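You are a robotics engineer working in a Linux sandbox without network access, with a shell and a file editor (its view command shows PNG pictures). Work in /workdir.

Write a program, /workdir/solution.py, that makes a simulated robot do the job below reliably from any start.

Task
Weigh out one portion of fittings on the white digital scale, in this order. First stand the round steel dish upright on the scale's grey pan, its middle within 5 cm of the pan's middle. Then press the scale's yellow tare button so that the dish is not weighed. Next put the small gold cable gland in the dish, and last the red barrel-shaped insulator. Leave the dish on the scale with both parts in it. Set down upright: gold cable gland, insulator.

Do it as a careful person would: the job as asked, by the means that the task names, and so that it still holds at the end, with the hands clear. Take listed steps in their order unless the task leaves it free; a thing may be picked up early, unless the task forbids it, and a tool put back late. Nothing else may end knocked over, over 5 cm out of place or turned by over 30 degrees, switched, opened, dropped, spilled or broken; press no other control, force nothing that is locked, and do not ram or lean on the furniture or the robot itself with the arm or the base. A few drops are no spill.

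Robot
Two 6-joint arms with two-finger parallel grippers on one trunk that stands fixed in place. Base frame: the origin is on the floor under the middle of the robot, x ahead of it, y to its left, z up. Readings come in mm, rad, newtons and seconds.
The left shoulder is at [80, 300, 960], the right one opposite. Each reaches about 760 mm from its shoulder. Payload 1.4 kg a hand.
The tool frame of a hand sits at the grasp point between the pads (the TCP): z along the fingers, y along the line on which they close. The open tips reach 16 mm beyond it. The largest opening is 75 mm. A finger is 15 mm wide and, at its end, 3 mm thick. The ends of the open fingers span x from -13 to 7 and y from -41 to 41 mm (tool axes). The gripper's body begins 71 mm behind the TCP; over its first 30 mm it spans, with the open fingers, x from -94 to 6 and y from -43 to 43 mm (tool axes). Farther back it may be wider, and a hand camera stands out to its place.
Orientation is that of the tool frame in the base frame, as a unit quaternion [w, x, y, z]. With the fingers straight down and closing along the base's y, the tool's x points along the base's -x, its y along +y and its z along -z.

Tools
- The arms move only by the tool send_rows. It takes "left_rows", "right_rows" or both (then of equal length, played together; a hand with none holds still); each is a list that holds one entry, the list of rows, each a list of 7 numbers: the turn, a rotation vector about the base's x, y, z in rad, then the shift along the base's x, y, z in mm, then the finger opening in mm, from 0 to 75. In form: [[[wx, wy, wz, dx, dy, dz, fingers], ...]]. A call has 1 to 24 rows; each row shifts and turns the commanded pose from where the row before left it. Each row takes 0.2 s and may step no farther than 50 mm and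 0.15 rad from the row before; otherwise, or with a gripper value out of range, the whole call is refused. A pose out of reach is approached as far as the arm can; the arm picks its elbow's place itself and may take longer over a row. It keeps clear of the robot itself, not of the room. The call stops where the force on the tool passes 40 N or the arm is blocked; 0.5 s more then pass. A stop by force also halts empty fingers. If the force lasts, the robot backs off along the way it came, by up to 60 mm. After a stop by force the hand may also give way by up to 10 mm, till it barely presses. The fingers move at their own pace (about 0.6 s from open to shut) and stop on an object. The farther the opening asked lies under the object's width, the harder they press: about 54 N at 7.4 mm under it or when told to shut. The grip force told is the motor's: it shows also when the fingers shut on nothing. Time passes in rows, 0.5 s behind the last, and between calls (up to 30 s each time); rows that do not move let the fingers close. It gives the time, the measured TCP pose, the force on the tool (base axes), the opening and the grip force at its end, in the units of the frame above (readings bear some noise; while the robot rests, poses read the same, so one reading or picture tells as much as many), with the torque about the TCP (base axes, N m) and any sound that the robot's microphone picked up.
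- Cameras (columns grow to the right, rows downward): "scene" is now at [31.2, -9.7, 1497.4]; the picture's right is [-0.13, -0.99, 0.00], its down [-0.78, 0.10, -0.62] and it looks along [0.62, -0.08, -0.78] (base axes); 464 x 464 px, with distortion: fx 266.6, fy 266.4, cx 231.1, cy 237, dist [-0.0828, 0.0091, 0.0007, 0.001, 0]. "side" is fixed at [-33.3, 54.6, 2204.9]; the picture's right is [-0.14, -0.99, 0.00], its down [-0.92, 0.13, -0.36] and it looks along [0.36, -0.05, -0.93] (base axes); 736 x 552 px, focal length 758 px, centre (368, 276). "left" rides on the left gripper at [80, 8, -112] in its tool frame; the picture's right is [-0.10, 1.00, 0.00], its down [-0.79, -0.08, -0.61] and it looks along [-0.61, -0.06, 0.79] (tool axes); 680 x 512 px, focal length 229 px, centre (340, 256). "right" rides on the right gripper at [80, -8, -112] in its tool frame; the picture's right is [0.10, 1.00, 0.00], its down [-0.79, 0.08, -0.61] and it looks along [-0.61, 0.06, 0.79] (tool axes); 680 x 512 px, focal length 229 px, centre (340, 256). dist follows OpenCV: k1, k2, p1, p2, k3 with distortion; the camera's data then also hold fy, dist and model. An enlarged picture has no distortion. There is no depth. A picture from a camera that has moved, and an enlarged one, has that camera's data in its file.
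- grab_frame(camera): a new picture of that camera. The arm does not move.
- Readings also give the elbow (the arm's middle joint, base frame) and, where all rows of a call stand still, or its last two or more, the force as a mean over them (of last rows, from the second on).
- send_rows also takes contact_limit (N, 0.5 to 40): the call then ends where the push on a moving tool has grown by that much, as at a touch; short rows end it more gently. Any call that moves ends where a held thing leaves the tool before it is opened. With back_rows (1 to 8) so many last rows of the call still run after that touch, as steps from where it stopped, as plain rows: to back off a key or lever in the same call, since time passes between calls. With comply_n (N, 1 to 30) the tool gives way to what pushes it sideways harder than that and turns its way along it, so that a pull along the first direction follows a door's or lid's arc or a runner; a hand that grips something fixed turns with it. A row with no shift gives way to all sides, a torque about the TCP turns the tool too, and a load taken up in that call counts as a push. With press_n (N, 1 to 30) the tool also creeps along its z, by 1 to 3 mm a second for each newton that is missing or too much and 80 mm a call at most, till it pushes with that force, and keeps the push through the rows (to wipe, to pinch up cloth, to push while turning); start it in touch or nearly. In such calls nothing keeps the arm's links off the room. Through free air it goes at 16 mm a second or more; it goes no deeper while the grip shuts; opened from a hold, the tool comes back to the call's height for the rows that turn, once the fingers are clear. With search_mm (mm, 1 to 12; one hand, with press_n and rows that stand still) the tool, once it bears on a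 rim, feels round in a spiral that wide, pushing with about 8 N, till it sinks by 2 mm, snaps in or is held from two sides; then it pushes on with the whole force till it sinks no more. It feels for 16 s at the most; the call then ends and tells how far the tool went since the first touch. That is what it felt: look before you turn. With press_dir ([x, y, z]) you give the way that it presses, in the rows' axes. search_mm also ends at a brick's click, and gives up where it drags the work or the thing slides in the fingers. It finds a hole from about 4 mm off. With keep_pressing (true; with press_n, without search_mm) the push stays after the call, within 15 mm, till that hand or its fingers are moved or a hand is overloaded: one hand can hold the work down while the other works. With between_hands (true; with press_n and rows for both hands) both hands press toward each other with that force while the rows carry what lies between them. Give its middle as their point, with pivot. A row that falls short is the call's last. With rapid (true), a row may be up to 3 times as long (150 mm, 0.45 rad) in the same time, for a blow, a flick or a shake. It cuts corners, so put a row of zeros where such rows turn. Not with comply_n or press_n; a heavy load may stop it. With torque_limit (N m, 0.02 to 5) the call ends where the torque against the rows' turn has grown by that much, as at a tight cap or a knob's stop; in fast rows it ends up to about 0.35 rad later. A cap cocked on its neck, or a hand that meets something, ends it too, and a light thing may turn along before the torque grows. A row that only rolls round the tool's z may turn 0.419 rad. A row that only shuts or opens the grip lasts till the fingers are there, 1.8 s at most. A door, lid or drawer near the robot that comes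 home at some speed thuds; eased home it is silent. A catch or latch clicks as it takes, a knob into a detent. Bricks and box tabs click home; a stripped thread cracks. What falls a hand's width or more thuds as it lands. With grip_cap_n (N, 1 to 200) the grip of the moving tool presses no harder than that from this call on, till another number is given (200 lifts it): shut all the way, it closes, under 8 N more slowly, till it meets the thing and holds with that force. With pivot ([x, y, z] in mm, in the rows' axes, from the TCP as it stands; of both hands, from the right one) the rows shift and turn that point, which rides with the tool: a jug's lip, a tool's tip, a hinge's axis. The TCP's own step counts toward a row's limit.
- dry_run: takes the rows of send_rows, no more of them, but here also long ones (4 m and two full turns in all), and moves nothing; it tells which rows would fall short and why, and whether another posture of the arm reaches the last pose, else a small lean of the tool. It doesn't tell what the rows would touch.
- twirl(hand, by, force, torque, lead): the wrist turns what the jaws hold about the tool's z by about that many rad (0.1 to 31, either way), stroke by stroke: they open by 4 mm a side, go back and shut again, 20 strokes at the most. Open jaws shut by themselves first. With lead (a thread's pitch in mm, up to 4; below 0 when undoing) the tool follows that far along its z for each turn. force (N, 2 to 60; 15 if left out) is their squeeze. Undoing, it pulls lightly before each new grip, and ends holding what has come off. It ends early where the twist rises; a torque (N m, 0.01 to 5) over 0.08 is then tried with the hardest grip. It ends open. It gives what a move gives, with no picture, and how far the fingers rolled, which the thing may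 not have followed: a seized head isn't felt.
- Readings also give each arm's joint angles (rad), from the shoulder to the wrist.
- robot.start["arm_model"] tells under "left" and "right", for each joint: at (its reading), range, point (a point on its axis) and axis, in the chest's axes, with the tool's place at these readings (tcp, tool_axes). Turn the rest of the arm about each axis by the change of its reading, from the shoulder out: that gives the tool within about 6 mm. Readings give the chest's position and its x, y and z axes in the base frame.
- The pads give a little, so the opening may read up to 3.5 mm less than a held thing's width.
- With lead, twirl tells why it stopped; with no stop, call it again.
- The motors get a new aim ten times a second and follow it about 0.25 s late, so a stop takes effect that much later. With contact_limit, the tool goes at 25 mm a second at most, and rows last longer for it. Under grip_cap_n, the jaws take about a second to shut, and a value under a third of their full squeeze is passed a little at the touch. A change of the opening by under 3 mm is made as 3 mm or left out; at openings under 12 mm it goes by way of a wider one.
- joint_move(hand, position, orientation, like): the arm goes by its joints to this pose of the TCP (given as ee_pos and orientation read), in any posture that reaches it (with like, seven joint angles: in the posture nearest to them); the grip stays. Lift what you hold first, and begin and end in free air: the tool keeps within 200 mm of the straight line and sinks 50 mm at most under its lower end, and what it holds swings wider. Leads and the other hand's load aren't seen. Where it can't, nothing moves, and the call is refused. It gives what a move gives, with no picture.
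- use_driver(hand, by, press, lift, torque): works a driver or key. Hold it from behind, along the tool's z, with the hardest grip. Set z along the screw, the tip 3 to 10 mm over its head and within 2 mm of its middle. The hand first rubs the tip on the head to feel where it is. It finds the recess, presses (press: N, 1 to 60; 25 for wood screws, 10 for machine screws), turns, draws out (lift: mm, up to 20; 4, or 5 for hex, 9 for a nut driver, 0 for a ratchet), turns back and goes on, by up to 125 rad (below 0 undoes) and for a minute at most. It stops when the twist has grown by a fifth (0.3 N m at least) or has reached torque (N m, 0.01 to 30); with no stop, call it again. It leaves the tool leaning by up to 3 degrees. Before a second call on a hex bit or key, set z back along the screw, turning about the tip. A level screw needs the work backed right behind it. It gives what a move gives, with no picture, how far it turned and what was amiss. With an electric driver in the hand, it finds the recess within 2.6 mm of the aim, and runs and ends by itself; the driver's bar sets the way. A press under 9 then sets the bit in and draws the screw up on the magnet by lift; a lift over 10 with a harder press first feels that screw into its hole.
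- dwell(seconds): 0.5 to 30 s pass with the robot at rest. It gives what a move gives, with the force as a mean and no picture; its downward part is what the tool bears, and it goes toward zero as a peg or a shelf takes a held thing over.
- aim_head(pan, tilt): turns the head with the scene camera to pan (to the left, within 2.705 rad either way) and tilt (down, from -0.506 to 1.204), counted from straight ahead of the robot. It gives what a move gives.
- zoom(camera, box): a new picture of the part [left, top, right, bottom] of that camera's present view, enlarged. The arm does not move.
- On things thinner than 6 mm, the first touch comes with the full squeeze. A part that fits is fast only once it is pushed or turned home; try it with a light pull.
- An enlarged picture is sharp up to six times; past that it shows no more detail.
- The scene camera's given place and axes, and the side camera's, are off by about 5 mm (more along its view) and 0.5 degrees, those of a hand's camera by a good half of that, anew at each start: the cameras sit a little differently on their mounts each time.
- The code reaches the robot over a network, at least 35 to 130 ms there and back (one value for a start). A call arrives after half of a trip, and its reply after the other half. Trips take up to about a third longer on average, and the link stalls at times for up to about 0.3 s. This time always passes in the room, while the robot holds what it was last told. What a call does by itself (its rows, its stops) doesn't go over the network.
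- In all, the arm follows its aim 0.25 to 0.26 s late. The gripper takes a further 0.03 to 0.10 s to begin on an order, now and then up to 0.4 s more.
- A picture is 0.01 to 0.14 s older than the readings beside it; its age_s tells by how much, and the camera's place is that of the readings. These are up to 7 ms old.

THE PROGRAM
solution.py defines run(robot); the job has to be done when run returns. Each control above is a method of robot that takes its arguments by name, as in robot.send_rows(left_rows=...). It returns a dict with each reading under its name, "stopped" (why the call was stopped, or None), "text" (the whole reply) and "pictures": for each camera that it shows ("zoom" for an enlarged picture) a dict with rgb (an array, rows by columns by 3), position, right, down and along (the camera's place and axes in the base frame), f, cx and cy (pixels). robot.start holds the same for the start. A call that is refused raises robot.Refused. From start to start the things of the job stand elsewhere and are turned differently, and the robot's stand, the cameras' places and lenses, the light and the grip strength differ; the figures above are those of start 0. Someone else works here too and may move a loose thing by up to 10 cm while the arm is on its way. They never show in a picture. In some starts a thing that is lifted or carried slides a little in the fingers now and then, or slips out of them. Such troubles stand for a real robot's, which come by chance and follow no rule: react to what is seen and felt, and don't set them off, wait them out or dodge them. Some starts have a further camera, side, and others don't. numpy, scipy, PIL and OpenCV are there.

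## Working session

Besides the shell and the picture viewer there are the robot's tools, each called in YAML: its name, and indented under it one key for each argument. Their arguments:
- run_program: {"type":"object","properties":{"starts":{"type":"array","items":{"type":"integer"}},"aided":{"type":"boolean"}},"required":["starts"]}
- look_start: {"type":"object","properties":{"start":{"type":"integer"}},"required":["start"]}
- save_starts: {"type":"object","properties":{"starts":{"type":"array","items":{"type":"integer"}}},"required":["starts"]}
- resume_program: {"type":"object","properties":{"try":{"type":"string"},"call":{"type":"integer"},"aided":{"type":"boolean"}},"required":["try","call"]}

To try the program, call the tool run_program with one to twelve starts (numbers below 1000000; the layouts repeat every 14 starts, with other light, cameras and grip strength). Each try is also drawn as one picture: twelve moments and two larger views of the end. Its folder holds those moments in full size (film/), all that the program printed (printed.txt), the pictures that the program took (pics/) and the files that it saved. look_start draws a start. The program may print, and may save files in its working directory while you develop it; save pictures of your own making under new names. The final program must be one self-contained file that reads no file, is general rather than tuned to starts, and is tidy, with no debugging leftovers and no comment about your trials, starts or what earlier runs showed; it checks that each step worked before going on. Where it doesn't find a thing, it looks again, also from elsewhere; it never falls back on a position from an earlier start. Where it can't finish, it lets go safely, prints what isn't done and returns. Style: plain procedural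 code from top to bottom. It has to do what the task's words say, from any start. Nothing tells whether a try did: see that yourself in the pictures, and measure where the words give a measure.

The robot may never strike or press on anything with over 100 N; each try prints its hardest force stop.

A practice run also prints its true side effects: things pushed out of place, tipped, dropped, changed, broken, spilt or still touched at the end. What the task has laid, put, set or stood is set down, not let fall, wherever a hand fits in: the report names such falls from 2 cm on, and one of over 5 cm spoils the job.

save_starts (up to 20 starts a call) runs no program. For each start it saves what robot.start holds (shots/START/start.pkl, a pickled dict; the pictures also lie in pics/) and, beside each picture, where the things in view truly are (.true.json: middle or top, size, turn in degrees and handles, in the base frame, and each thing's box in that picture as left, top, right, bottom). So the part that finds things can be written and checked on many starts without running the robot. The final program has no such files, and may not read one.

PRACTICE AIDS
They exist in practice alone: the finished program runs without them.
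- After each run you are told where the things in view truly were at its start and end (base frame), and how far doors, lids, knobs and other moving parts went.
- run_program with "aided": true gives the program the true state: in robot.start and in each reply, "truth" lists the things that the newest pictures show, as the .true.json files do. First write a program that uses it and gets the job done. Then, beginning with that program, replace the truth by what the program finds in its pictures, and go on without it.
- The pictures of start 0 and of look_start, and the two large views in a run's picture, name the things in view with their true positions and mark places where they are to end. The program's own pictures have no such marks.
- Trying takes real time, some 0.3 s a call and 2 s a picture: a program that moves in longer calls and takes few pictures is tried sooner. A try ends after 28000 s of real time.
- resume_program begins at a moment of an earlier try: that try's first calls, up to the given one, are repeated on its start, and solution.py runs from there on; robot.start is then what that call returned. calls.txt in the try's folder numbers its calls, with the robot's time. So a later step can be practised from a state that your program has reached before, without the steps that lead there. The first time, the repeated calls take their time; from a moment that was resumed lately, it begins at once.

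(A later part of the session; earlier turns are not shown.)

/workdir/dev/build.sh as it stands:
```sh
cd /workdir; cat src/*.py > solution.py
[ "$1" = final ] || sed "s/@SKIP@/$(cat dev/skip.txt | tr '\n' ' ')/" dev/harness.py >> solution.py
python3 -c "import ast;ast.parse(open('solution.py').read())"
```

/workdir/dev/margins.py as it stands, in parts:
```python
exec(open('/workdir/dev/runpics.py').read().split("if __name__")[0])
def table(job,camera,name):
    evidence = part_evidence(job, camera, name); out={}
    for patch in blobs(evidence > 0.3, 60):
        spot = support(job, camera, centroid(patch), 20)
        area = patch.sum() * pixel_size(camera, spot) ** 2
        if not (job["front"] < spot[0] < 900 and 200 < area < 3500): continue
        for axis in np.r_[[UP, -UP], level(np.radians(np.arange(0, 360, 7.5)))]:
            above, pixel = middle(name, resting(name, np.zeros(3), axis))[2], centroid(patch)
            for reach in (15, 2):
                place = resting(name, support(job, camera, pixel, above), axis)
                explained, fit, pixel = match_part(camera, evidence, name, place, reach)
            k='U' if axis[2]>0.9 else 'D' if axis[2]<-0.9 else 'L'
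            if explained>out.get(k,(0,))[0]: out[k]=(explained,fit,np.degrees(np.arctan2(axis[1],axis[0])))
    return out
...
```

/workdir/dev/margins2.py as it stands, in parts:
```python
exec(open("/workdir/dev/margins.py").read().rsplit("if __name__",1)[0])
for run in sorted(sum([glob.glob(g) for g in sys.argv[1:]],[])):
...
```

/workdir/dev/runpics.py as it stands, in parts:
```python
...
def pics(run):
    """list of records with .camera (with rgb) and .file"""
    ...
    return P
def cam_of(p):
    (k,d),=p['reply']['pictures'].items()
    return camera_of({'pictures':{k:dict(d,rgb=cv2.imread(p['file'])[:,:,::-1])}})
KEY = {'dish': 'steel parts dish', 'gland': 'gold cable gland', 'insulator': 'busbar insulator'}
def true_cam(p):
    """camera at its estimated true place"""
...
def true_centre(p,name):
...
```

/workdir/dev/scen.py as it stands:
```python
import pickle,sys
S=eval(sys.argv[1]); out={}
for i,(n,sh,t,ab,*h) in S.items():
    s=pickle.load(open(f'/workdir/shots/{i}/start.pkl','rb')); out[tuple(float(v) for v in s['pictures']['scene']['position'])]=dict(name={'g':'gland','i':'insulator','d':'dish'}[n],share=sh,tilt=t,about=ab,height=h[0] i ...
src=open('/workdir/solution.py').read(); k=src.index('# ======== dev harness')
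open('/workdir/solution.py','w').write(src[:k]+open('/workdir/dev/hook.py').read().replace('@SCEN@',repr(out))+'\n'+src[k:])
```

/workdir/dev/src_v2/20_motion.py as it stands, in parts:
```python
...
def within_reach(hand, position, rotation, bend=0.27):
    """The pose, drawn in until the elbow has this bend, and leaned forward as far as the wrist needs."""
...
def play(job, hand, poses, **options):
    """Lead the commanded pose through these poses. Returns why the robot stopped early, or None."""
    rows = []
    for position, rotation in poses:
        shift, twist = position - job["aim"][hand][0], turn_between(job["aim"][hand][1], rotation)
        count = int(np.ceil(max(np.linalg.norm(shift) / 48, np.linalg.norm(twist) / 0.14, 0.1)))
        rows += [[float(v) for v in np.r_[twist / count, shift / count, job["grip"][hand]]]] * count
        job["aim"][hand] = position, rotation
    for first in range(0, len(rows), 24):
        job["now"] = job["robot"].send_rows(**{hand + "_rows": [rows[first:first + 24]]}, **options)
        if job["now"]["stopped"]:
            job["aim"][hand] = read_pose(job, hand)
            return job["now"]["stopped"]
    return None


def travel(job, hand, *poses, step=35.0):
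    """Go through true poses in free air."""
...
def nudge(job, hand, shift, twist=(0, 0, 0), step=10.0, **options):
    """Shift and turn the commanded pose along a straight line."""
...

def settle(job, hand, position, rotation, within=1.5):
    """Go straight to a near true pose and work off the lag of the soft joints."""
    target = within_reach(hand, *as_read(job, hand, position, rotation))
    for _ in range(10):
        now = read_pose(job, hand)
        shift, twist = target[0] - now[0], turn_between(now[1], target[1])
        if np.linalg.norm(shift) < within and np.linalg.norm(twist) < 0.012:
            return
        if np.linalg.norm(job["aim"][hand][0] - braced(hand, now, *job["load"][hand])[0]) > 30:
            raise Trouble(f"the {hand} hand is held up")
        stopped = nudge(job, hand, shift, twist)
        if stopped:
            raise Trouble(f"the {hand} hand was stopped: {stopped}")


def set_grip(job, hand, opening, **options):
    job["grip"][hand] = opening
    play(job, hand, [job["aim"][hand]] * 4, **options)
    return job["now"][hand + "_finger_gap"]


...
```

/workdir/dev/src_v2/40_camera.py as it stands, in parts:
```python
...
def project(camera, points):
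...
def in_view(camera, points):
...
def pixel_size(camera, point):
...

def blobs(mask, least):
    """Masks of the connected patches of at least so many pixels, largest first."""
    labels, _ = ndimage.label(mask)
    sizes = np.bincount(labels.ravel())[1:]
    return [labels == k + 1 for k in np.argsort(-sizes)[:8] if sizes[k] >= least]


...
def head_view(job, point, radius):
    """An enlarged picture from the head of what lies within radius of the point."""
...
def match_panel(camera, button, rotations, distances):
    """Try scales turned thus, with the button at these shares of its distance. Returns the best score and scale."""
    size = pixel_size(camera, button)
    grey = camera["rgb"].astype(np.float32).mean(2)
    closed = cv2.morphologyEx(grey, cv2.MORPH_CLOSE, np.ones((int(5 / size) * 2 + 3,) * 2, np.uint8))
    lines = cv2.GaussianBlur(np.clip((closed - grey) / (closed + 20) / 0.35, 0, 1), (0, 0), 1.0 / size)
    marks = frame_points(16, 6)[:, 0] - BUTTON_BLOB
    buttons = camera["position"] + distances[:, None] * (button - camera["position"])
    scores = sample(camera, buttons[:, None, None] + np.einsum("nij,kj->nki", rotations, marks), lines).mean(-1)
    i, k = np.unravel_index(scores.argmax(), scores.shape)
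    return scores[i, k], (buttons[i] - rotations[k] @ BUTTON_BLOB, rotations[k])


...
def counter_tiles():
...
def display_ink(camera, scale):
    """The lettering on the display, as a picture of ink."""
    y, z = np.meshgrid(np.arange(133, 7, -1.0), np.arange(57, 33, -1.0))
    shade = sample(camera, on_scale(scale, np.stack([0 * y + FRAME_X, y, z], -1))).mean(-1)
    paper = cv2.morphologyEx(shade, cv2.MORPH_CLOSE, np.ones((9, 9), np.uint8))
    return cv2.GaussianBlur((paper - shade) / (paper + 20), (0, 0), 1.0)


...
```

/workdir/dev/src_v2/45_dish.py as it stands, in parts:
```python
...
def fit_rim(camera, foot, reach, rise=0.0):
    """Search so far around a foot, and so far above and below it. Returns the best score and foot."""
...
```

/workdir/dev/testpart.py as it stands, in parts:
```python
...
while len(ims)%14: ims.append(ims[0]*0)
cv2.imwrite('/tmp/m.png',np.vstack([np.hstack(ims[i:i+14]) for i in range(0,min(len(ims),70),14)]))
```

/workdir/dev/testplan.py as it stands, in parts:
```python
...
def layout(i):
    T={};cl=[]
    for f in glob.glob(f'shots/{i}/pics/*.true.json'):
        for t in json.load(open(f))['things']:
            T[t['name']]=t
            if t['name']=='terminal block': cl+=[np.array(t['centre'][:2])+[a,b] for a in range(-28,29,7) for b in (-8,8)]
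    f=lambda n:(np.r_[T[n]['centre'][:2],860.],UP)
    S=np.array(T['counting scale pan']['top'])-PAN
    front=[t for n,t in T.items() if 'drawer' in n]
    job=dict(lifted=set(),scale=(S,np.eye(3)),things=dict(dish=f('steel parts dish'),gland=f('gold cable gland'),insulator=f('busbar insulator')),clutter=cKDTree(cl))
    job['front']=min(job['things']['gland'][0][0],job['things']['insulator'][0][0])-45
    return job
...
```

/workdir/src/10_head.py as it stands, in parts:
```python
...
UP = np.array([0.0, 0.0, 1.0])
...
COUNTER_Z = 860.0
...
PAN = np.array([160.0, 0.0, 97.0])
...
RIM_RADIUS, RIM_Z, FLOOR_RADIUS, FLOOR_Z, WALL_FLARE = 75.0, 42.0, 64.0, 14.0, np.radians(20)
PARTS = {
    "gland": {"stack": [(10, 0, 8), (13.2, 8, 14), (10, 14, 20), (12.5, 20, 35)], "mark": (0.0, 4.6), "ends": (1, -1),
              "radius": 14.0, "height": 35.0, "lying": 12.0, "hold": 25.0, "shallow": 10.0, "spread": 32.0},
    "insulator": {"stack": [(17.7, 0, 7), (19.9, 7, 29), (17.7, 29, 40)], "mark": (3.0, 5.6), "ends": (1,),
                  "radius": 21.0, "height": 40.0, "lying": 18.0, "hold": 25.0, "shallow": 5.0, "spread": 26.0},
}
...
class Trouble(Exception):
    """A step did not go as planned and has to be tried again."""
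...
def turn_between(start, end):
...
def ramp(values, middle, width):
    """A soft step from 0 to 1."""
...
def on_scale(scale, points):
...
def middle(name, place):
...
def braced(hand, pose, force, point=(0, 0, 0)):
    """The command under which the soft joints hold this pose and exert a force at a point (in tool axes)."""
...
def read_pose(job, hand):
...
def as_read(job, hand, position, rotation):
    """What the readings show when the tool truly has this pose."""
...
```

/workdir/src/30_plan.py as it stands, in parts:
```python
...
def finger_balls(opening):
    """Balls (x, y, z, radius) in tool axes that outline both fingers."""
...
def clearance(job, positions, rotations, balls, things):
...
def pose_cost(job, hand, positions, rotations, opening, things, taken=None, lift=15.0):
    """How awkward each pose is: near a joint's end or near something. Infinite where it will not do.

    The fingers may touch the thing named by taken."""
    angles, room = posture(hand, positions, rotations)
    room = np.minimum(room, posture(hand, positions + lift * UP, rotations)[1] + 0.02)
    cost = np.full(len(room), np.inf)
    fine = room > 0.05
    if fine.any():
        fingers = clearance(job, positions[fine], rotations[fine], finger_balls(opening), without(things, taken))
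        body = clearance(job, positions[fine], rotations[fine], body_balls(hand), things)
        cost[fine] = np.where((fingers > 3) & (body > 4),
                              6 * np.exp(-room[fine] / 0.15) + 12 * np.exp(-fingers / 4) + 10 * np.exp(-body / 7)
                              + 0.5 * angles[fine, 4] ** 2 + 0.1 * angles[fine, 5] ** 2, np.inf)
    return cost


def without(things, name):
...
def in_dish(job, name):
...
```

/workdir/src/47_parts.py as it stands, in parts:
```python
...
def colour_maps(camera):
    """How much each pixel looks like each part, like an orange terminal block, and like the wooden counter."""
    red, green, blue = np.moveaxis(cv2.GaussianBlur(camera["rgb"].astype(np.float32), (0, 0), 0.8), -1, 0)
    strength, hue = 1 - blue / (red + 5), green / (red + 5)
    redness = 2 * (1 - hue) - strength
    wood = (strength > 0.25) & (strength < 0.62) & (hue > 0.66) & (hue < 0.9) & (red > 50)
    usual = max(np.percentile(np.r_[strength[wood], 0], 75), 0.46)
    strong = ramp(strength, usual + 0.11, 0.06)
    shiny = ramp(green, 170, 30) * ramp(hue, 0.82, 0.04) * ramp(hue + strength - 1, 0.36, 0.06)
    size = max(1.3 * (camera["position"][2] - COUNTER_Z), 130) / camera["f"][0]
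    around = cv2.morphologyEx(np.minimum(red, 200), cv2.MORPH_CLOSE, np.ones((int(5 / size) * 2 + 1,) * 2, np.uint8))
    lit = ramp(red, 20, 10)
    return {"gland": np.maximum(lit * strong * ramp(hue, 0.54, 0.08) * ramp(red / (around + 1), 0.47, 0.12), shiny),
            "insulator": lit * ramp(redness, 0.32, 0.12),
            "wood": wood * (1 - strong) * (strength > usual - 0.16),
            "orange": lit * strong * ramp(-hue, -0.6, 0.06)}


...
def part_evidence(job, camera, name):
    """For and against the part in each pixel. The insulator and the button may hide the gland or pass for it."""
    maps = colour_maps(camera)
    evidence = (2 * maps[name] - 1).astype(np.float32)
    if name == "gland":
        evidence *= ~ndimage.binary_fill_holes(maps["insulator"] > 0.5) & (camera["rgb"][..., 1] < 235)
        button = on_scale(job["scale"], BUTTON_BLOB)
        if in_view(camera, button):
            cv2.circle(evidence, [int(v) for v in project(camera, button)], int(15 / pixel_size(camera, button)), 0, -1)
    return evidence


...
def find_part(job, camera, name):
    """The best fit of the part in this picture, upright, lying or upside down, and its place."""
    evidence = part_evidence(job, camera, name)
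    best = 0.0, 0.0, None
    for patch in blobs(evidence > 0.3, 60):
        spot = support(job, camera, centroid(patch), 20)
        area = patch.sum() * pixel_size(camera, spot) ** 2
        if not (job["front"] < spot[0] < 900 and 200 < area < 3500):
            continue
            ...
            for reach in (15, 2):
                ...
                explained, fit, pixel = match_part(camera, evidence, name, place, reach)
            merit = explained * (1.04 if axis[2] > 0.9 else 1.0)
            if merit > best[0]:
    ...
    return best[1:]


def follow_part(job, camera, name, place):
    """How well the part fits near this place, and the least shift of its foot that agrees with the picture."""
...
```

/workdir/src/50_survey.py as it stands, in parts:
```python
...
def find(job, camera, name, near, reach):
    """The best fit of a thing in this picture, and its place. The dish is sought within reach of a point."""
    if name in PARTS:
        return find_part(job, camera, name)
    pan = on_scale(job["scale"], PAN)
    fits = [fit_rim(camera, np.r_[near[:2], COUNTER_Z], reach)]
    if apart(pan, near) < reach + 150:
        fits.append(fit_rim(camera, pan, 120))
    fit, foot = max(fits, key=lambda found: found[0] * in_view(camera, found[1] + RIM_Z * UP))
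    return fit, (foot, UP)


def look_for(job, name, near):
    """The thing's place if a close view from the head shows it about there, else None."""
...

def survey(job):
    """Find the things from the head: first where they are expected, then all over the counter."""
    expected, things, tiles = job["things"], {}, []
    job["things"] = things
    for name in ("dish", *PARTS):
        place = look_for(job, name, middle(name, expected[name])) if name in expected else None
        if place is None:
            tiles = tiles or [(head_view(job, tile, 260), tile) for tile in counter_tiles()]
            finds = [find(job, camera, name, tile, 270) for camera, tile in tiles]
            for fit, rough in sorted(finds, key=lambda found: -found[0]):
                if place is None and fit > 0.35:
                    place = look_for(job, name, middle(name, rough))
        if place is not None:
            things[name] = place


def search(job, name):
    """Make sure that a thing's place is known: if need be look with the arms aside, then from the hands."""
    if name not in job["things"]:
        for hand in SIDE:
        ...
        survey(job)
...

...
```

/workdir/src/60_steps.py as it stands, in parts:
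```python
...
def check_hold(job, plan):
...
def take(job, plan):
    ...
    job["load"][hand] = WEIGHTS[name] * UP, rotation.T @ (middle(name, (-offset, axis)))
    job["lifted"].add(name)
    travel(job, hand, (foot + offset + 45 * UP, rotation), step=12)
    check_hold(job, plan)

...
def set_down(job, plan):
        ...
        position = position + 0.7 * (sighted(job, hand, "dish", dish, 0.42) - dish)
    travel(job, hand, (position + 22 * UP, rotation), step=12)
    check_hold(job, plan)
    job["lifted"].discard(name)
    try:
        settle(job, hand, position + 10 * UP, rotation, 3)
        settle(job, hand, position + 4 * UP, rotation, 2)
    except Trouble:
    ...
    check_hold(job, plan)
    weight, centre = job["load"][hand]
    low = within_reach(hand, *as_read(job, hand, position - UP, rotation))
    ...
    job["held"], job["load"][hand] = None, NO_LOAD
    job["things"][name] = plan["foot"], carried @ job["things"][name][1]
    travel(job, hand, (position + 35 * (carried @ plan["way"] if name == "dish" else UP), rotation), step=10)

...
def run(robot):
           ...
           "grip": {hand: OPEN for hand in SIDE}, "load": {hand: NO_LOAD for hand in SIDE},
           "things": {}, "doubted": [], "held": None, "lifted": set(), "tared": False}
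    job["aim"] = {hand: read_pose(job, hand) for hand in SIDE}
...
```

```bash
cd /workdir; export OMP_NUM_THREADS=1 OPENBLAS_NUM_THREADS=1; grep "@@ bus" runs/011_start6/log.txt | head -4 | cut -c1-150
cat > /tmp/v.py <<'E'
exec(open("/workdir/dev/margins.py").read().rsplit("if __name__",1)[0])
P=pics('runs/011_start2'); ims=[]; seen=set()
for p in P:
    if 'box' in p['args'] and p['truth'][KEY['gland']]['tilt']>60:
        c=true_cam(p); m=true_centre(p,'gland'); job=dict(p['job']); job['things']={'dish':(true_centre(p,'dish')-21*UP,UP)}
        w=p['args']['box'][2]-p['args']['box'][0]
        if in_view(c,m) and w//50 not in seen:
            seen.add(w//50); print(p['n'],p['args'],p['stack'][-2:],table(job,c,'gland'),[(b.sum()*pixel_size(c,m)**2) for b in blobs(part_evidence(job,c,'gland')>0.3,60)])
            e=np.repeat(((part_evidence(job,c,'gland')+1)*127).astype(np.uint8)[...,None],3,-1)
            h=int(60/pixel_size(c,m)); u,v=project(c,m).astype(int); ims+=[a[max(v-h,0):v+h,max(u-h,0):u+h] for a in (c['rgb'][...,::-1],e)]
cv2.imwrite('/tmp/m.png',np.hstack([cv2.resize(i,(300,300),interpolation=cv2.INTER_CUBIC) for i in ims]))
E
python3 /tmp/v.py
```

```text
    @@ busbar insulator [352.4   2.9 880. ] tilt 0 yaw 101.0 moved [-21.  47.   0.] from tcp [ -25.6   63.  -171.7]
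      @@ busbar insulator [326.6  39.1 880. ] tilt 0 yaw 78.0 moved [-26.  36.   0.] from tcp [-48.   82.3 -69.5]
    @@ busbar insulator [326.6  37.1 918. ] tilt 1 yaw 77.0 moved [-1. -1. 38.] from tcp [ 2.6 -6.1 31.5]
    @@ busbar insulator [333.6  36.1 912. ] tilt 1 yaw 77.0 moved [ 7. -1. -6.] from tcp [  9.4  -5.8 -13.5]
107 {'camera': 'scene', 'box': [138, 144, 215, 221]} ['survey'] {'U': (np.float64(494.19532049983184), np.float32(0.41600743), np.float64(0.0)), 'D': (np.float64(575.2967616475063), np.float32(0.48496976), np.float64(-180.0)), 'L': (np.float64(611.3180555997286), np.float32(0.65060717), np.float64(-82.50000000000001))} [np.float64(307.8546236241304), np.float64(88.85529528916078), np.float64(52.39564966779318)]
109 {'camera': 'scene', 'box': [141, 163, 322, 344]} ['survey'] {'U': (np.float64(652.5134803076666), np.float32(0.5195671), np.float64(0.0)), 'D': (np.float64(708.038679891243), np.float32(0.575369), np.float64(-180.0)), 'L': (np.float64(707.5026628861104), np.float32(0.5306458), np.float64(172.5))} [np.float64(4892.716609980347), np.float64(2458.9308794545536), np.float64(645.8332988018418), np.float64(354.6789427846181), np.float64(244.83434483266544), np.float64(235.57034259575377), np.float64(218.36576701291784), np.float64(80.72916235023023)]
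```

View /tmp/m.png

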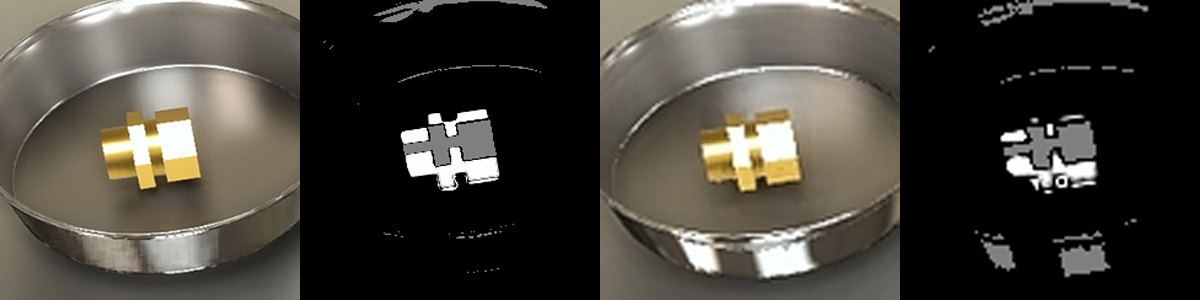

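```bash
cd /workdir; export OMP_NUM_THREADS=1 OPENBLAS_NUM_THREADS=1
cat > dev/sub.py <<'E'
def sub(p,old,new):
    p='/workdir/src/'+p; s=open(p).read(); assert s.count(old)==1,(p,old,s.count(old)); open(p,'w').write(s.replace(old,new))
def between(p,a,b,new):
    s=open('/workdir/src/'+p).read(); i=s.index(a); sub(p,s[i:s.index(b,i)] if b else s[i:],new)
E
python3 - <<'E'
exec(open('dev/sub.py').read())
between('47_parts.py','    shiny = ramp(','            "insulator": lit','''    size = max(1.3 * (camera["position"][2] - COUNTER_Z), 130) / camera["f"][0]
    lit = ramp(red, 20, 10)
    no_hole = ramp(red / (closed(np.minimum(red, 200), 10 / size) + 1), 0.47, 0.12)
    shiny = ramp(green, 180, 30) * ramp(hue, 0.84, 0.04) * ramp(hue + strength, 1.38, 0.06)
    gold = np.maximum(lit * strong * ramp(hue, 0.54, 0.08) * no_hole, shiny)
    glare = np.minimum(ramp(green, 205, 20) * ramp(hue, 0.86, 0.04), closed(gold, 18 / size))
    return {"gland": np.maximum(gold, glare),
''')
sub('47_parts.py',''' & (camera["rgb"][..., 1] < 235)''','')
sub('40_camera.py','''def blobs(''','''def closed(image, width):
    """The picture with its dark patches narrower than so many pixels filled in."""
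    return cv2.morphologyEx(image.astype(np.float32), cv2.MORPH_CLOSE, np.ones((int(width / 2) * 2 + 1,) * 2, np.uint8))


def blobs(''')
sub('40_camera.py','''    closed = cv2.morphologyEx(grey, cv2.MORPH_CLOSE, np.ones((int(5 / size) * 2 + 3,) * 2, np.uint8))
    lines = cv2.GaussianBlur(np.clip((closed - grey) / (closed + 20) / 0.35, 0, 1), (0, 0), 1.0 / size)
''','''    paper = closed(grey, 10 / size + 2)
    lines = cv2.GaussianBlur(np.clip((paper - grey) / (paper + 20) / 0.35, 0, 1), (0, 0), 1.0 / size)
''')
sub('40_camera.py','cv2.morphologyEx(shade, cv2.MORPH_CLOSE, np.ones((9, 9), np.uint8))','closed(shade, 9)')
E
echo closed >> dev/skip.txt
sed -i 's/h=int(60\/pixel_size(c,m))/h=int((60 if w<100 else 260)\/pixel_size(c,m))/' /tmp/v.py; python3 /tmp/v.py | sed 's/np.float..//g' | cut -c1-400
```

```text
107 {'camera': 'scene', 'box': [138, 144, 215, 221]} ['survey'] {'U': ((776.9565216596793), (0.5168274), (0.0)), 'D': ((827.0541356498603), (0.55227566), (-180.0)), 'L': ((923.982673416121), (0.7179987), (-82.50000000000001))} [(746.5776441143618)]
109 {'camera': 'scene', 'box': [141, 163, 322, 344]} ['survey'] {'U': ((652.5134803076666), (0.5195671), (0.0)), 'D': ((708.038679891243), (0.575369), (-180.0)), 'L': ((707.5026628861104), (0.5306458), (172.5))} [(4892.716609980347), (2458.9308794545536), (645.8332988018418), (354.6789427846181), (244.83434483266544), (235.57034259575377), (174.69261361033426), (93.96345126010404)]
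```

View /tmp/m.png

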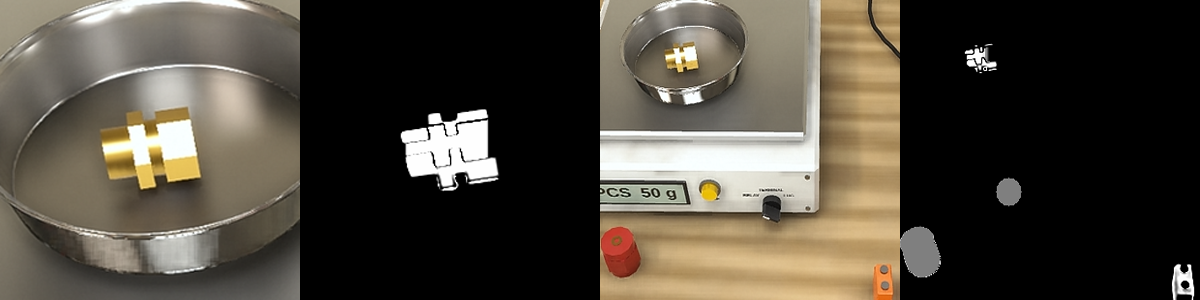

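```bash
cd /workdir; export OMP_NUM_THREADS=1 OPENBLAS_NUM_THREADS=1
cat > /tmp/v2.py <<'E'
exec(open('/workdir/dev/runpics.py').read().split("if __name__")[0])
np.set_printoptions(precision=2)
done=set()
for run in sorted(glob.glob('runs/007*')+glob.glob('runs/009*')+glob.glob('runs/010*')):
    st=run.split('start')[1]
    if st in done: continue
    done.add(st); G=[];T=[];W=[];H=[]
    for p in pics(run):
        head=p['args']['camera']=='scene'
        if 'scale' not in p['job'] or (head and 'box' not in p['args']) or 'counting scale pan' not in p['truth']: continue
        if not head and not ('sighted' in p['stack'][-1] and 'gland' in p['stack'][-1]): continue
        c=true_cam(p); red,green,blue=np.moveaxis(cv2.GaussianBlur(c['rgb'].astype(np.float32),(0,0),0.8),-1,0); s,h=1-blue/(red+5),green/(red+5)
        wood=(s>0.25)&(s<0.62)&(h>0.66)&(h<0.9)&(red>50)
        m=true_centre(p,'gland')
        def box(m,r):
            k=int(r/pixel_size(c,m)); u,v=project(c,m).astype(int); sl=np.s_[max(v-k,0):v+k,max(u-k,0):u+k]; return h[sl][(s[sl]>0.62)&(red[sl]>40)]
        if in_view(c,m): (G if head else H).append(box(m,10))
        if head and p['args']['box'][2]-p['args']['box'][0]>140 and len(T)<3:
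            t=on_scale(p['job']['scale'],np.array(p['truth']['terminal block']['centre'])-np.array(p['truth']['counting scale pan']['top'])+PAN) if 'terminal block' in p['truth'] else None
            if t is not None and in_view(c,t): T.append(box(t,25)); W.append(np.median(h[wood]))
    q=lambda L,pc: np.percentile(np.concatenate(L),pc) if L and len(np.concatenate(L)) else None
    print(st,'gland head',q(G,[3,15,50]),'hand',q(H,[3,15,50]),'block',q(T,[50,85,97]),'wood %.2f'%np.mean(W) if W else '')
E
python3 /tmp/v2.py
```

```text
0 gland head [0.62 0.66 0.73] hand None block [0.42 0.51 0.57] wood 0.82
12 gland head [0.53 0.62 0.66] hand None block [0.45 0.55 0.61] wood 0.80
2 gland head [0.57 0.64 0.71] hand None block [0.54 0.58 0.62] wood 0.81
3 gland head [0.57 0.61 0.65] hand None block [0.43 0.54 0.61] wood 0.78
4 gland head [0.58 0.61 0.69] hand None block [0.41 0.51 0.57] wood 0.78
5 gland head [0.58 0.59 0.64] hand None block [0.43 0.53 0.59] wood 0.79
6 gland head [0.3  0.61 0.7 ] hand None block [0.4  0.49 0.55] wood 0.79
7 gland head [0.57 0.65 0.72] hand None block [0.47 0.57 0.63] wood 0.81
20 gland head [0.29 0.63 0.72] hand [0.57 0.58 0.6 ] block [0.4  0.52 0.58] wood 0.81
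22 gland head [0.31 0.59 0.66] hand [0.53 0.55 0.58] block [0.42 0.53 0.59] wood 0.79Traceback (most recent call last):
  File "/tmp/v2.py", line 11, in <module>
    if not head and not ('sighted' in p['stack'][-1] and 'gland' in p['stack'][-1]): continue
                                      ~~~~~~~~~~^^^^
IndexError: list index out of range
```

```bash
cd /workdir; export OMP_NUM_THREADS=1 OPENBLAS_NUM_THREADS=1
python3 - <<'E'
exec(open('dev/sub.py').read())
sub('47_parts.py','''    gold = np.maximum(lit * strong * ramp(hue, 0.54, 0.08) * no_hole, shiny)
''','''    golden = hue - 0.14 * ramp(red, 190, 80)
    gold = np.maximum(lit * strong * ramp(golden, 0.53, 0.08) * no_hole, shiny)
''')
sub('47_parts.py','{"gland": np.maximum(gold, glare),','{"gland": closed(np.maximum(gold, glare), 2 / size),')
sub('47_parts.py','ramp(-hue, -0.6, 0.06)','ramp(-golden, -0.58, 0.06)')
sub('47_parts.py','''merit = explained * (1.04 if axis[2] > 0.9 else 1.0)''','''merit = explained * (1.04 if axis @ job["laid"].get(name, UP) > 0.8 else 1.0)''')
sub('47_parts.py','''    """The best fit of the part in this picture, upright, lying or upside down, and its place."""''',
'''    """The best fit of the part in this picture, upright, lying or upside down, and its place.

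    In doubt it is taken to be as it was last put down."""''')
sub('30_plan.py','''        fingers = clearance(job, positions[fine], rotations[fine], finger_balls(opening), without(things, taken))
''','''        swept = np.r_[finger_balls(opening), [[0, 0, z, 3] for z in (10, -10, -30, -50)]]
        fingers = clearance(job, positions[fine], rotations[fine], swept, without(things, taken))
''')
sub('50_survey.py','''    if name in PARTS:
        fit, seen = follow_part(job, camera, name, (foot, job["things"][name][1]))
    elif camera["position"][2] > foot[2] + RIM_Z + 25:
        fit, seen = fit_rim(camera, foot, 24, 12)
    else:
        return foot
''','''    if in_dish(job, name) and camera["position"][2] < job["things"]["dish"][0][2] + RIM_Z + 25:
        return foot
    if name in PARTS:
        fit, seen = follow_part(job, camera, name, (foot, job["things"][name][1]))
    else:
        fit, seen = fit_rim(camera, foot, 24, 12)
''')
sub('20_motion.py','''        if job["now"]["stopped"]:
            job["aim"][hand] = read_pose(job, hand)
            return job["now"]["stopped"]
''','''        if job["now"]["stopped"]:
            job["aim"][hand] = read_pose(job, hand)
            return job["now"]["stopped"]
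        if "out of reach" in job["now"]["text"]:
            job["aim"][hand] = braced(hand, read_pose(job, hand), *job["load"][hand])
            return "out of reach"
''')
between('20_motion.py','def settle(','def set_grip','''def settle(job, hand, position, rotation, within=1.5, short=6.0):
    """Go straight to a near true pose and work off the lag of the soft joints. It may touch down so far short."""
    target = within_reach(hand, *as_read(job, hand, position, rotation))
    for _ in range(10):
        now = read_pose(job, hand)
        shift, twist = target[0] - now[0], turn_between(now[1], target[1])
        if np.linalg.norm(shift) < within and np.linalg.norm(twist) < 0.012:
            return
        if np.linalg.norm(job["aim"][hand][0] - braced(hand, now, *job["load"][hand])[0]) > 25:
            if np.linalg.norm(shift) > short:
                raise Trouble(f"the {hand} hand is held up")
            return
        stopped = nudge(job, hand, shift, twist)
        if stopped:
            raise Trouble(f"the {hand} hand was stopped: {stopped}")


''')
between('60_steps.py','''    travel(job, hand, (position + 22 * UP''','''    weight, centre = job["load"]''','''    travel(job, hand, (position + 22 * UP, rotation), step=12)
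    settle(job, hand, position + 10 * UP, rotation, 3, short=12)
    check_hold(job, plan)
    job["lifted"].discard(name)
    settle(job, hand, position + 4 * UP, rotation, 2, short=18)
''')
sub('60_steps.py','''    job["things"][name] = plan["foot"], carried @ job["things"][name][1]
''','''    job["laid"][name] = carried @ job["things"][name][1]
    job["things"][name] = plan["foot"], job["laid"][name]
''')
sub('60_steps.py','''    job["lifted"].add(name)
    travel''','''    job["lifted"].add(name)
    job["laid"][name] = UP
    travel''')
sub('60_steps.py','''"things": {}, "doubted": [], "held": None, "lifted": set(), "tared": False}''','''"things": {}, "laid": {}, "doubted": [], "held": None, "lifted": set(), "tared": False}''')
E
sed -i "s/^def cam_of(p):/def cam_of(p):\n    p['job'].setdefault('laid',{})/" dev/runpics.py
sed -i "s/job=dict(lifted=set(),/job=dict(laid={},lifted=set(),/" dev/testplan.py
python3 /tmp/v.py | sed 's/np.float..//g' | cut -c1-330;  python3 dev/margins2.py 'runs/009*' 'runs/011_start[0246]' | cut -c1-250; python3 dev/testpart.py hand 'runs/009_start2[0-3]' 'runs/011_start[4]' | cut -c1-230;  python3 dev/testpart.py tile 'runs/009*' 'runs/011_start[2]' | cut -c1-230
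```

```text
107 {'camera': 'scene', 'box': [138, 144, 215, 221]} ['survey'] {'U': ((871.6988946253772), (0.5712075), (0.0)), 'D': ((946.3431766677736), (0.62172496), (-180.0)), 'L': ((999.2955352345709), (0.7572241), (-82.50000000000001))} [(832.7769387291183)]
109 {'camera': 'scene', 'box': [141, 163, 322, 344]} ['survey'] {} [(4892.716609980347), (2458.9308794545536), (174.69261361033426), (93.96345126010404)]
009_start12 z877 t0 U1339/0.92 D-200 L-449 | z988 t0 U1234/0.82 D-163 L-364 | z988 t0 U1253/0.83 D-176 L-379
009_start20 z877 t0 U1272/0.92 D-146 L-249 | z988 t0 U1452/0.93 D-190 L-531 | z988 t0 U1026/0.92 D-147 L-179
009_start22 z877 t0 U1246/0.90 D-179 L-327 | z988 t0 U1272/0.85 D-184 L-405 | z988 t0 U923/0.85 D-86 L-72
009_start23 z877 t0 U1348/0.91 D-182 L-431 | z988 t0 U1327/0.84 D-195 L-430 | z988 t0 U891/0.82 D-66 L-54
009_start24 z877 t0 U1417/0.95 D-206 L-470 | z988 t0 U1322/0.87 D-190 L-451 | z988 t0 U1328/0.87 D-184 L-458
009_start25 z877 t0 U1389/0.92 D-205 L-453 | z988 t0 U1341/0.88 D-188 L-438 | z988 t0 U1042/0.84 D-69 L-208
009_start27 z877 t0 U1328/0.94 D-194 L-416 | z988 t0 U1355/0.89 D-165 L-486 | z988 t0 U909/0.92 D-143 L-157
/009_start7 z877 t0 U1231/0.90 D-117 L-280 | z988 t0 U1333/0.88 D-190 L-484 | z988 t0 U1303/0.87 D-181 L-445
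/011_start0 z877 t0 U1366/0.92 D-206 L-379 | z874 t90 U553/0.41 D+138 L+482 | z877 t0 U1253/0.92 D-138 L-189 | z877 t0 U1287/0.94 D-165 L-236 | z877 t0 U1293/0.95 D-181 L-230 | z877 t0 U1282/0.95 D-175 L-222
/011_start2 z877 t0 U1288/0.92 D-169 L-312 | z985 t90 U872/0.57 D+75 L+128
/011_start4 z877 t0 U1244/0.88 D-176 L-357 | z874 t90 U592/0.38 D+136 L+696 | z872 t90 U678/0.48 D+147 L+480 | z988 t0 U1244/0.81 D-151 L-365 | z988 t0 U1231/0.81 D-163 L-368
/011_start6 z877 t0 U1294/0.92 D-162 L-267 | z988 t0 U1358/0.87 D-208 L-381 | z988 t0 U962/0.85 D-98 L-18
_start20 g86 0.89 [-3.4  1.9  0.3] | g91 0.87 [-0.5  0.7  1.1] | i123 0.89 [-0.8  1.2  0.4] | i127 0.81 [-1.4  1.3 -0.1]
_start22 g82 0.88 [-0.5  1.2  0.4] | g86 0.81 [-2.   2.2 -1.3] | i114 0.91 [-0.7  0.  -0.5] | i118 0.87 [-0.7 -0.1 -1.1]
_start23 g87 0.91 [-0.  -1.2  0.1] | g91 0.83 [-0.4 -0.1 -1.1] | i126 0.94 [-1.8  3.1  0.2] | i130 0.85 [-2.3  3.4 -0.3]
1_start4 g83 0.87 [-1.5 -1.3 -1.2] | g86 0.76 [-0.9 -1.  -1. ] | g114 0.93 [-3.8 -1.5  1. ] | g119 0.94 [-3.9 -2.1  0.8] | g143 0.86 [-4.8 -0.3 -0.4] | g147 0.87 [-6.3 -0.7  0.3] | i177 0.93 [-0.2  1.1  0. ] | i182 0.92 [ 0.1 -0.6
_start12 g7 0.92 [-1.  -0.6] U | i7 0.89 [0.1 0.3] U
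_start20 g7 0.92 [-0.8  0.8] U | i7 0.93 [-0.2  1.4] U
_start22 g8 0.88 [-0.5  0.4] U | i8 0.89 [-0.7  0.4] U
_start23 g9 0.90 [-1.1  0.2] U | i9 0.92 [-0.5  0.9] U | g159 0.60 [ 14.6 -13.4] L15 | i159 0.90 [ 2.6 -0.6] U
_start24 i7 0.91 [-1.   1.4] U | g8 0.88 [-1.  -0.1] U
_start25 i7 0.91 [0.5 0.8] U | g8 0.86 [-0.7 -0.4] U
_start27 g7 0.88 [-1.9  0.6] U | i7 0.89 [-0.1  0.9] U
9_start7 g7 0.90 [-1.4  0.2] U | i7 0.87 [-1.1  1.8] U
1_start2 g8 0.91 [-1.5 -0.9] U | i10 0.91 [-0.7  0.2] U | g NONE
```

```bash
cd /workdir; export OMP_NUM_THREADS=1 OPENBLAS_NUM_THREADS=1
python3 - <<'E'
exec(open('dev/sub.py').read())
sub('47_parts.py','''    shiny = ramp(green, 180, 30) * ramp(hue, 0.84, 0.04) * ramp(hue + strength, 1.38, 0.06)
''','''    yellow = ramp(hue + strength, max(np.percentile(np.r_[(hue + strength)[wood], 0], 75), 1.26) + 0.08, 0.05)
    shiny = ramp(green, 170, 30) * ramp(hue, 0.78, 0.04) * yellow
''')
sub('47_parts.py','''merit = explained * (1.04 if''','''merit = explained * abs(fit) * (1.08 if''')
sub('47_parts.py','200 < area < 3500','120 < area < 3500')
between('50_survey.py','def survey(','def search(','''def survey(job):
    """Find the things from the head: first where they are expected, then in the dish, then all over the counter."""
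    expected, things, tiles = job["things"], {}, []
    job["things"] = things
    for name in ("dish", *PARTS):
        place = look_for(job, name, middle(name, expected[name])) if name in expected else None
        if place is None and "dish" in things and job["tared"]:
            place = look_for(job, name, middle("dish", things["dish"]))
        if place is None:
            tiles = tiles or [(head_view(job, tile, 260), tile) for tile in counter_tiles()]
            finds = [find(job, camera, name, tile, 270) for camera, tile in tiles]
            for fit, rough in sorted(finds, key=lambda found: -found[0]):
                if place is None and fit > (0.35 if name == "dish" else 0.2):
                    place = look_for(job, name, middle(name, rough))
        if place is not None:
            things[name] = place


''')
E
sed -i 's/if explained>out.get(k,(0,))\[0\]: out\[k\]=(explained,/if explained*abs(fit)>out.get(k,(0,))[0]: out[k]=(explained*abs(fit),/; s/200 < area/120 < area/' dev/margins.py
python3 /tmp/v.py | sed 's/np.float..//g' | cut -c1-330;  python3 dev/margins2.py 'runs/009_start2[0-3]' 'runs/011_start[0246]' | cut -c1-200; python3 dev/margins.py 'runs/009_start2[0-3]' 'runs/011_start[346]' runs/010_start3;  python3 dev/testpart.py tile 'runs/009*' 'runs/011_start[0246]' | cut -c1-230
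```

```text
107 {'camera': 'scene', 'box': [138, 144, 215, 221]} ['survey'] {'U': ((488.3766068284711), (0.5643613), (0.0)), 'D': ((582.0702349250984), (0.61619866), (-180.0)), 'L': ((760.4105465347889), (0.7552338), (-82.50000000000001))} [(845.0911236740835)]
109 {'camera': 'scene', 'box': [141, 163, 322, 344]} ['survey'] {'U': ((194.39845679620146), (0.37157294), (0.0)), 'D': ((208.09905168633333), (0.38605648), (-180.0)), 'L': ((342.9555486709014), (0.5007322), (29.999999999999996))} [(4892.716609980347), (2458.9308794545536), (414.2332428790502)]
009_start20 z877 t0 U1165/0.92 D-246 L-478 | z988 t0 U1355/0.93 D-332 L-805 | z988 t0 U942/0.92 D-374 L-293
009_start22 z877 t0 U1117/0.90 D-288 L-547 | z988 t0 U1079/0.85 D-286 L-571 | z988 t0 U787/0.85 D-256 L-230
009_start23 z877 t0 U1229/0.91 D-299 L-690 | z988 t0 U1119/0.84 D-301 L-600 | z988 t0 U727/0.82 D-205 L-213
/011_start0 z877 t0 U1261/0.92 D-352 L-652 | z874 t90 U225/0.41 D+127 L+665 | z877 t0 U1159/0.92 D-238 L-407 | z877 t0 U1212/0.94 D-286 L-479 | z877 t0 U1226/0.95 D-310 L-478 | z877 t0 U1214/0.95 D-30
/011_start2 z877 t0 U1190/0.92 D-284 L-556 | z985 t90 U488/0.56 D+94 L+272
/011_start4 z877 t0 U1101/0.88 D-280 L-579 | z874 t90 U281/0.42 D+112 L+871 | z872 t90 U328/0.48 D+163 L+687 | z988 t0 U1008/0.81 D-228 L-507 | z988 t0 U997/0.81 D-240 L-506
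/011_start6 z877 t0 U1194/0.92 D-269 L-505 | z988 t0 U1186/0.87 D-329 L-549 | z988 t0 U820/0.85 D-308 L-219
_start20 g U 957/0.93 D 566/0.64 L 640/0.80 | i U 2073/0.91 D 1754/0.86 L 1527/0.81 |
_start22 g U 793/0.85 D 520/0.63 L 545/0.74 | i U 2074/0.91 D 1798/0.87 L 1548/0.82 |
_start23 g U 736/0.82 D 518/0.63 L 548/0.63 | i U 2245/0.92 D 1933/0.87 L 1560/0.81 |
0_start3 g U 825/0.77 D 584/0.65 L 376/0.52 | i U 679/0.52 D 1034/0.66 L 1569/0.80 |
1_start3 g U 1004/0.82 D 747/0.70 L 499/0.57 | i U 1888/0.87 D 1641/0.83 L 1451/0.79 |
1_start4 g U 973/0.80 D 737/0.70 L 488/0.57 | i U 1881/0.85 D 1606/0.81 L 1422/0.78 |
1_start6 g U 811/0.85 D 512/0.61 L 605/0.64 | i U 2148/0.91 D 1847/0.86 L 1555/0.81 |
_start12 g7 0.92 [-1.  -0.6] U | i7 0.89 [0.1 0.3] U
_start20 g7 0.92 [-0.8  0.8] U | i7 0.93 [-0.2  1.4] U
_start22 g8 0.88 [-0.5  0.4] U | i8 0.89 [-0.7  0.4] U
_start23 g9 0.90 [-1.1  0.2] U | i9 0.92 [-0.5  0.9] U | g159 0.63 [17.6 -8.7] D | i159 0.90 [ 2.6 -0.6] U
_start24 i7 0.91 [-1.   1.4] U | g8 0.88 [-1.  -0.1] U
_start25 i7 0.91 [0.5 0.8] U | g8 0.86 [-0.7 -0.4] U
_start27 g7 0.88 [-1.9  0.6] U | i7 0.89 [-0.1  0.9] U
9_start7 g7 0.90 [-1.4  0.2] U | i7 0.87 [-1.1  1.8] U
1_start0 i7 0.91 [-0.1  1.4] U | g8 0.85 [-0.7 -0.6] U | g101 0.89 [0.2 2.9] L98 (tilt 90 yaw -175) | i163 0.91 [0.2 4.2] D (tilt 180 yaw 22)
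1_start2 g8 0.91 [-1.5 -0.9] U | i10 0.91 [-0.7  0.2] U | g109 0.50 [-8.1 -1.1] L30 (tilt 90 yaw -166)
1_start4 g7 0.91 [-1.3  1. ] U | i7 0.94 [-0.1  0. ] U | g104 0.83 [ 0.6 -0.9] L-83 (tilt 90 yaw 7)
1_start6 g7 0.93 [-1.   0.5] U | i7 0.91 [-0.3  1.3] U
```

```bash
cd /workdir; export OMP_NUM_THREADS=1 OPENBLAS_NUM_THREADS=1
cp dev/hook.py dev/hook_tilt.py
cat > dev/hook.py <<'E'

# ======== dev hook: let a thing go on purpose during the carry, to practise the recovery
_SCEN = @SCEN@
_S = {}
_carry = carry
def carry(job, plan, there):
    global play
    if not _S:
        eye = np.array(job['robot'].start['pictures']['scene']['position'])
        key = min(_SCEN, key=lambda k: np.linalg.norm(eye - k))
        _S.update(_SCEN[key] if np.linalg.norm(eye - key) < 0.2 else {'name': None})
    if _S['name'] != plan['name']:
        return _carry(job, plan, there)
    _S['name'] = None
    real, rb, cnt = play, job['robot'], [0]
    def cut(job, hand, poses, **o):
        global play
        n = min(int(_S['share'] * len(poses)) + 3, len(poses))
        class R:
            def send_rows(s, **k):
                for r in k[hand + '_rows'][0]:
                    cnt[0] += 1
                    if cnt[0] > n - 3: r[6] = 50.
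                return rb.send_rows(**k)
        play = real; job['robot'] = R(); real(job, hand, poses[:n]); job['robot'] = rb; job['grip'][hand] = 50.
        job['now'] = rb.dwell(seconds=1.5)
        raise Trouble('let go on purpose')
    play = cut
    _carry(job, plan, there)
E
bash dev/build.sh; python3 dev/scen.py "{0:('d',0.45,0,0),1:('d',0.6,0,0),2:('d',0.7,0,0),3:('d',0.3,0,0),4:('d',0.55,0,0),5:('g',0.3,0,0),8:('i',0.4,0,0),9:('g',0.5,0,0),10:('i',0.6,0,0),11:('g',0.95,0,0)}"; python3 -c "import ast;ast.parse(open('solution.py').read())"
```

```text
(no output)
```

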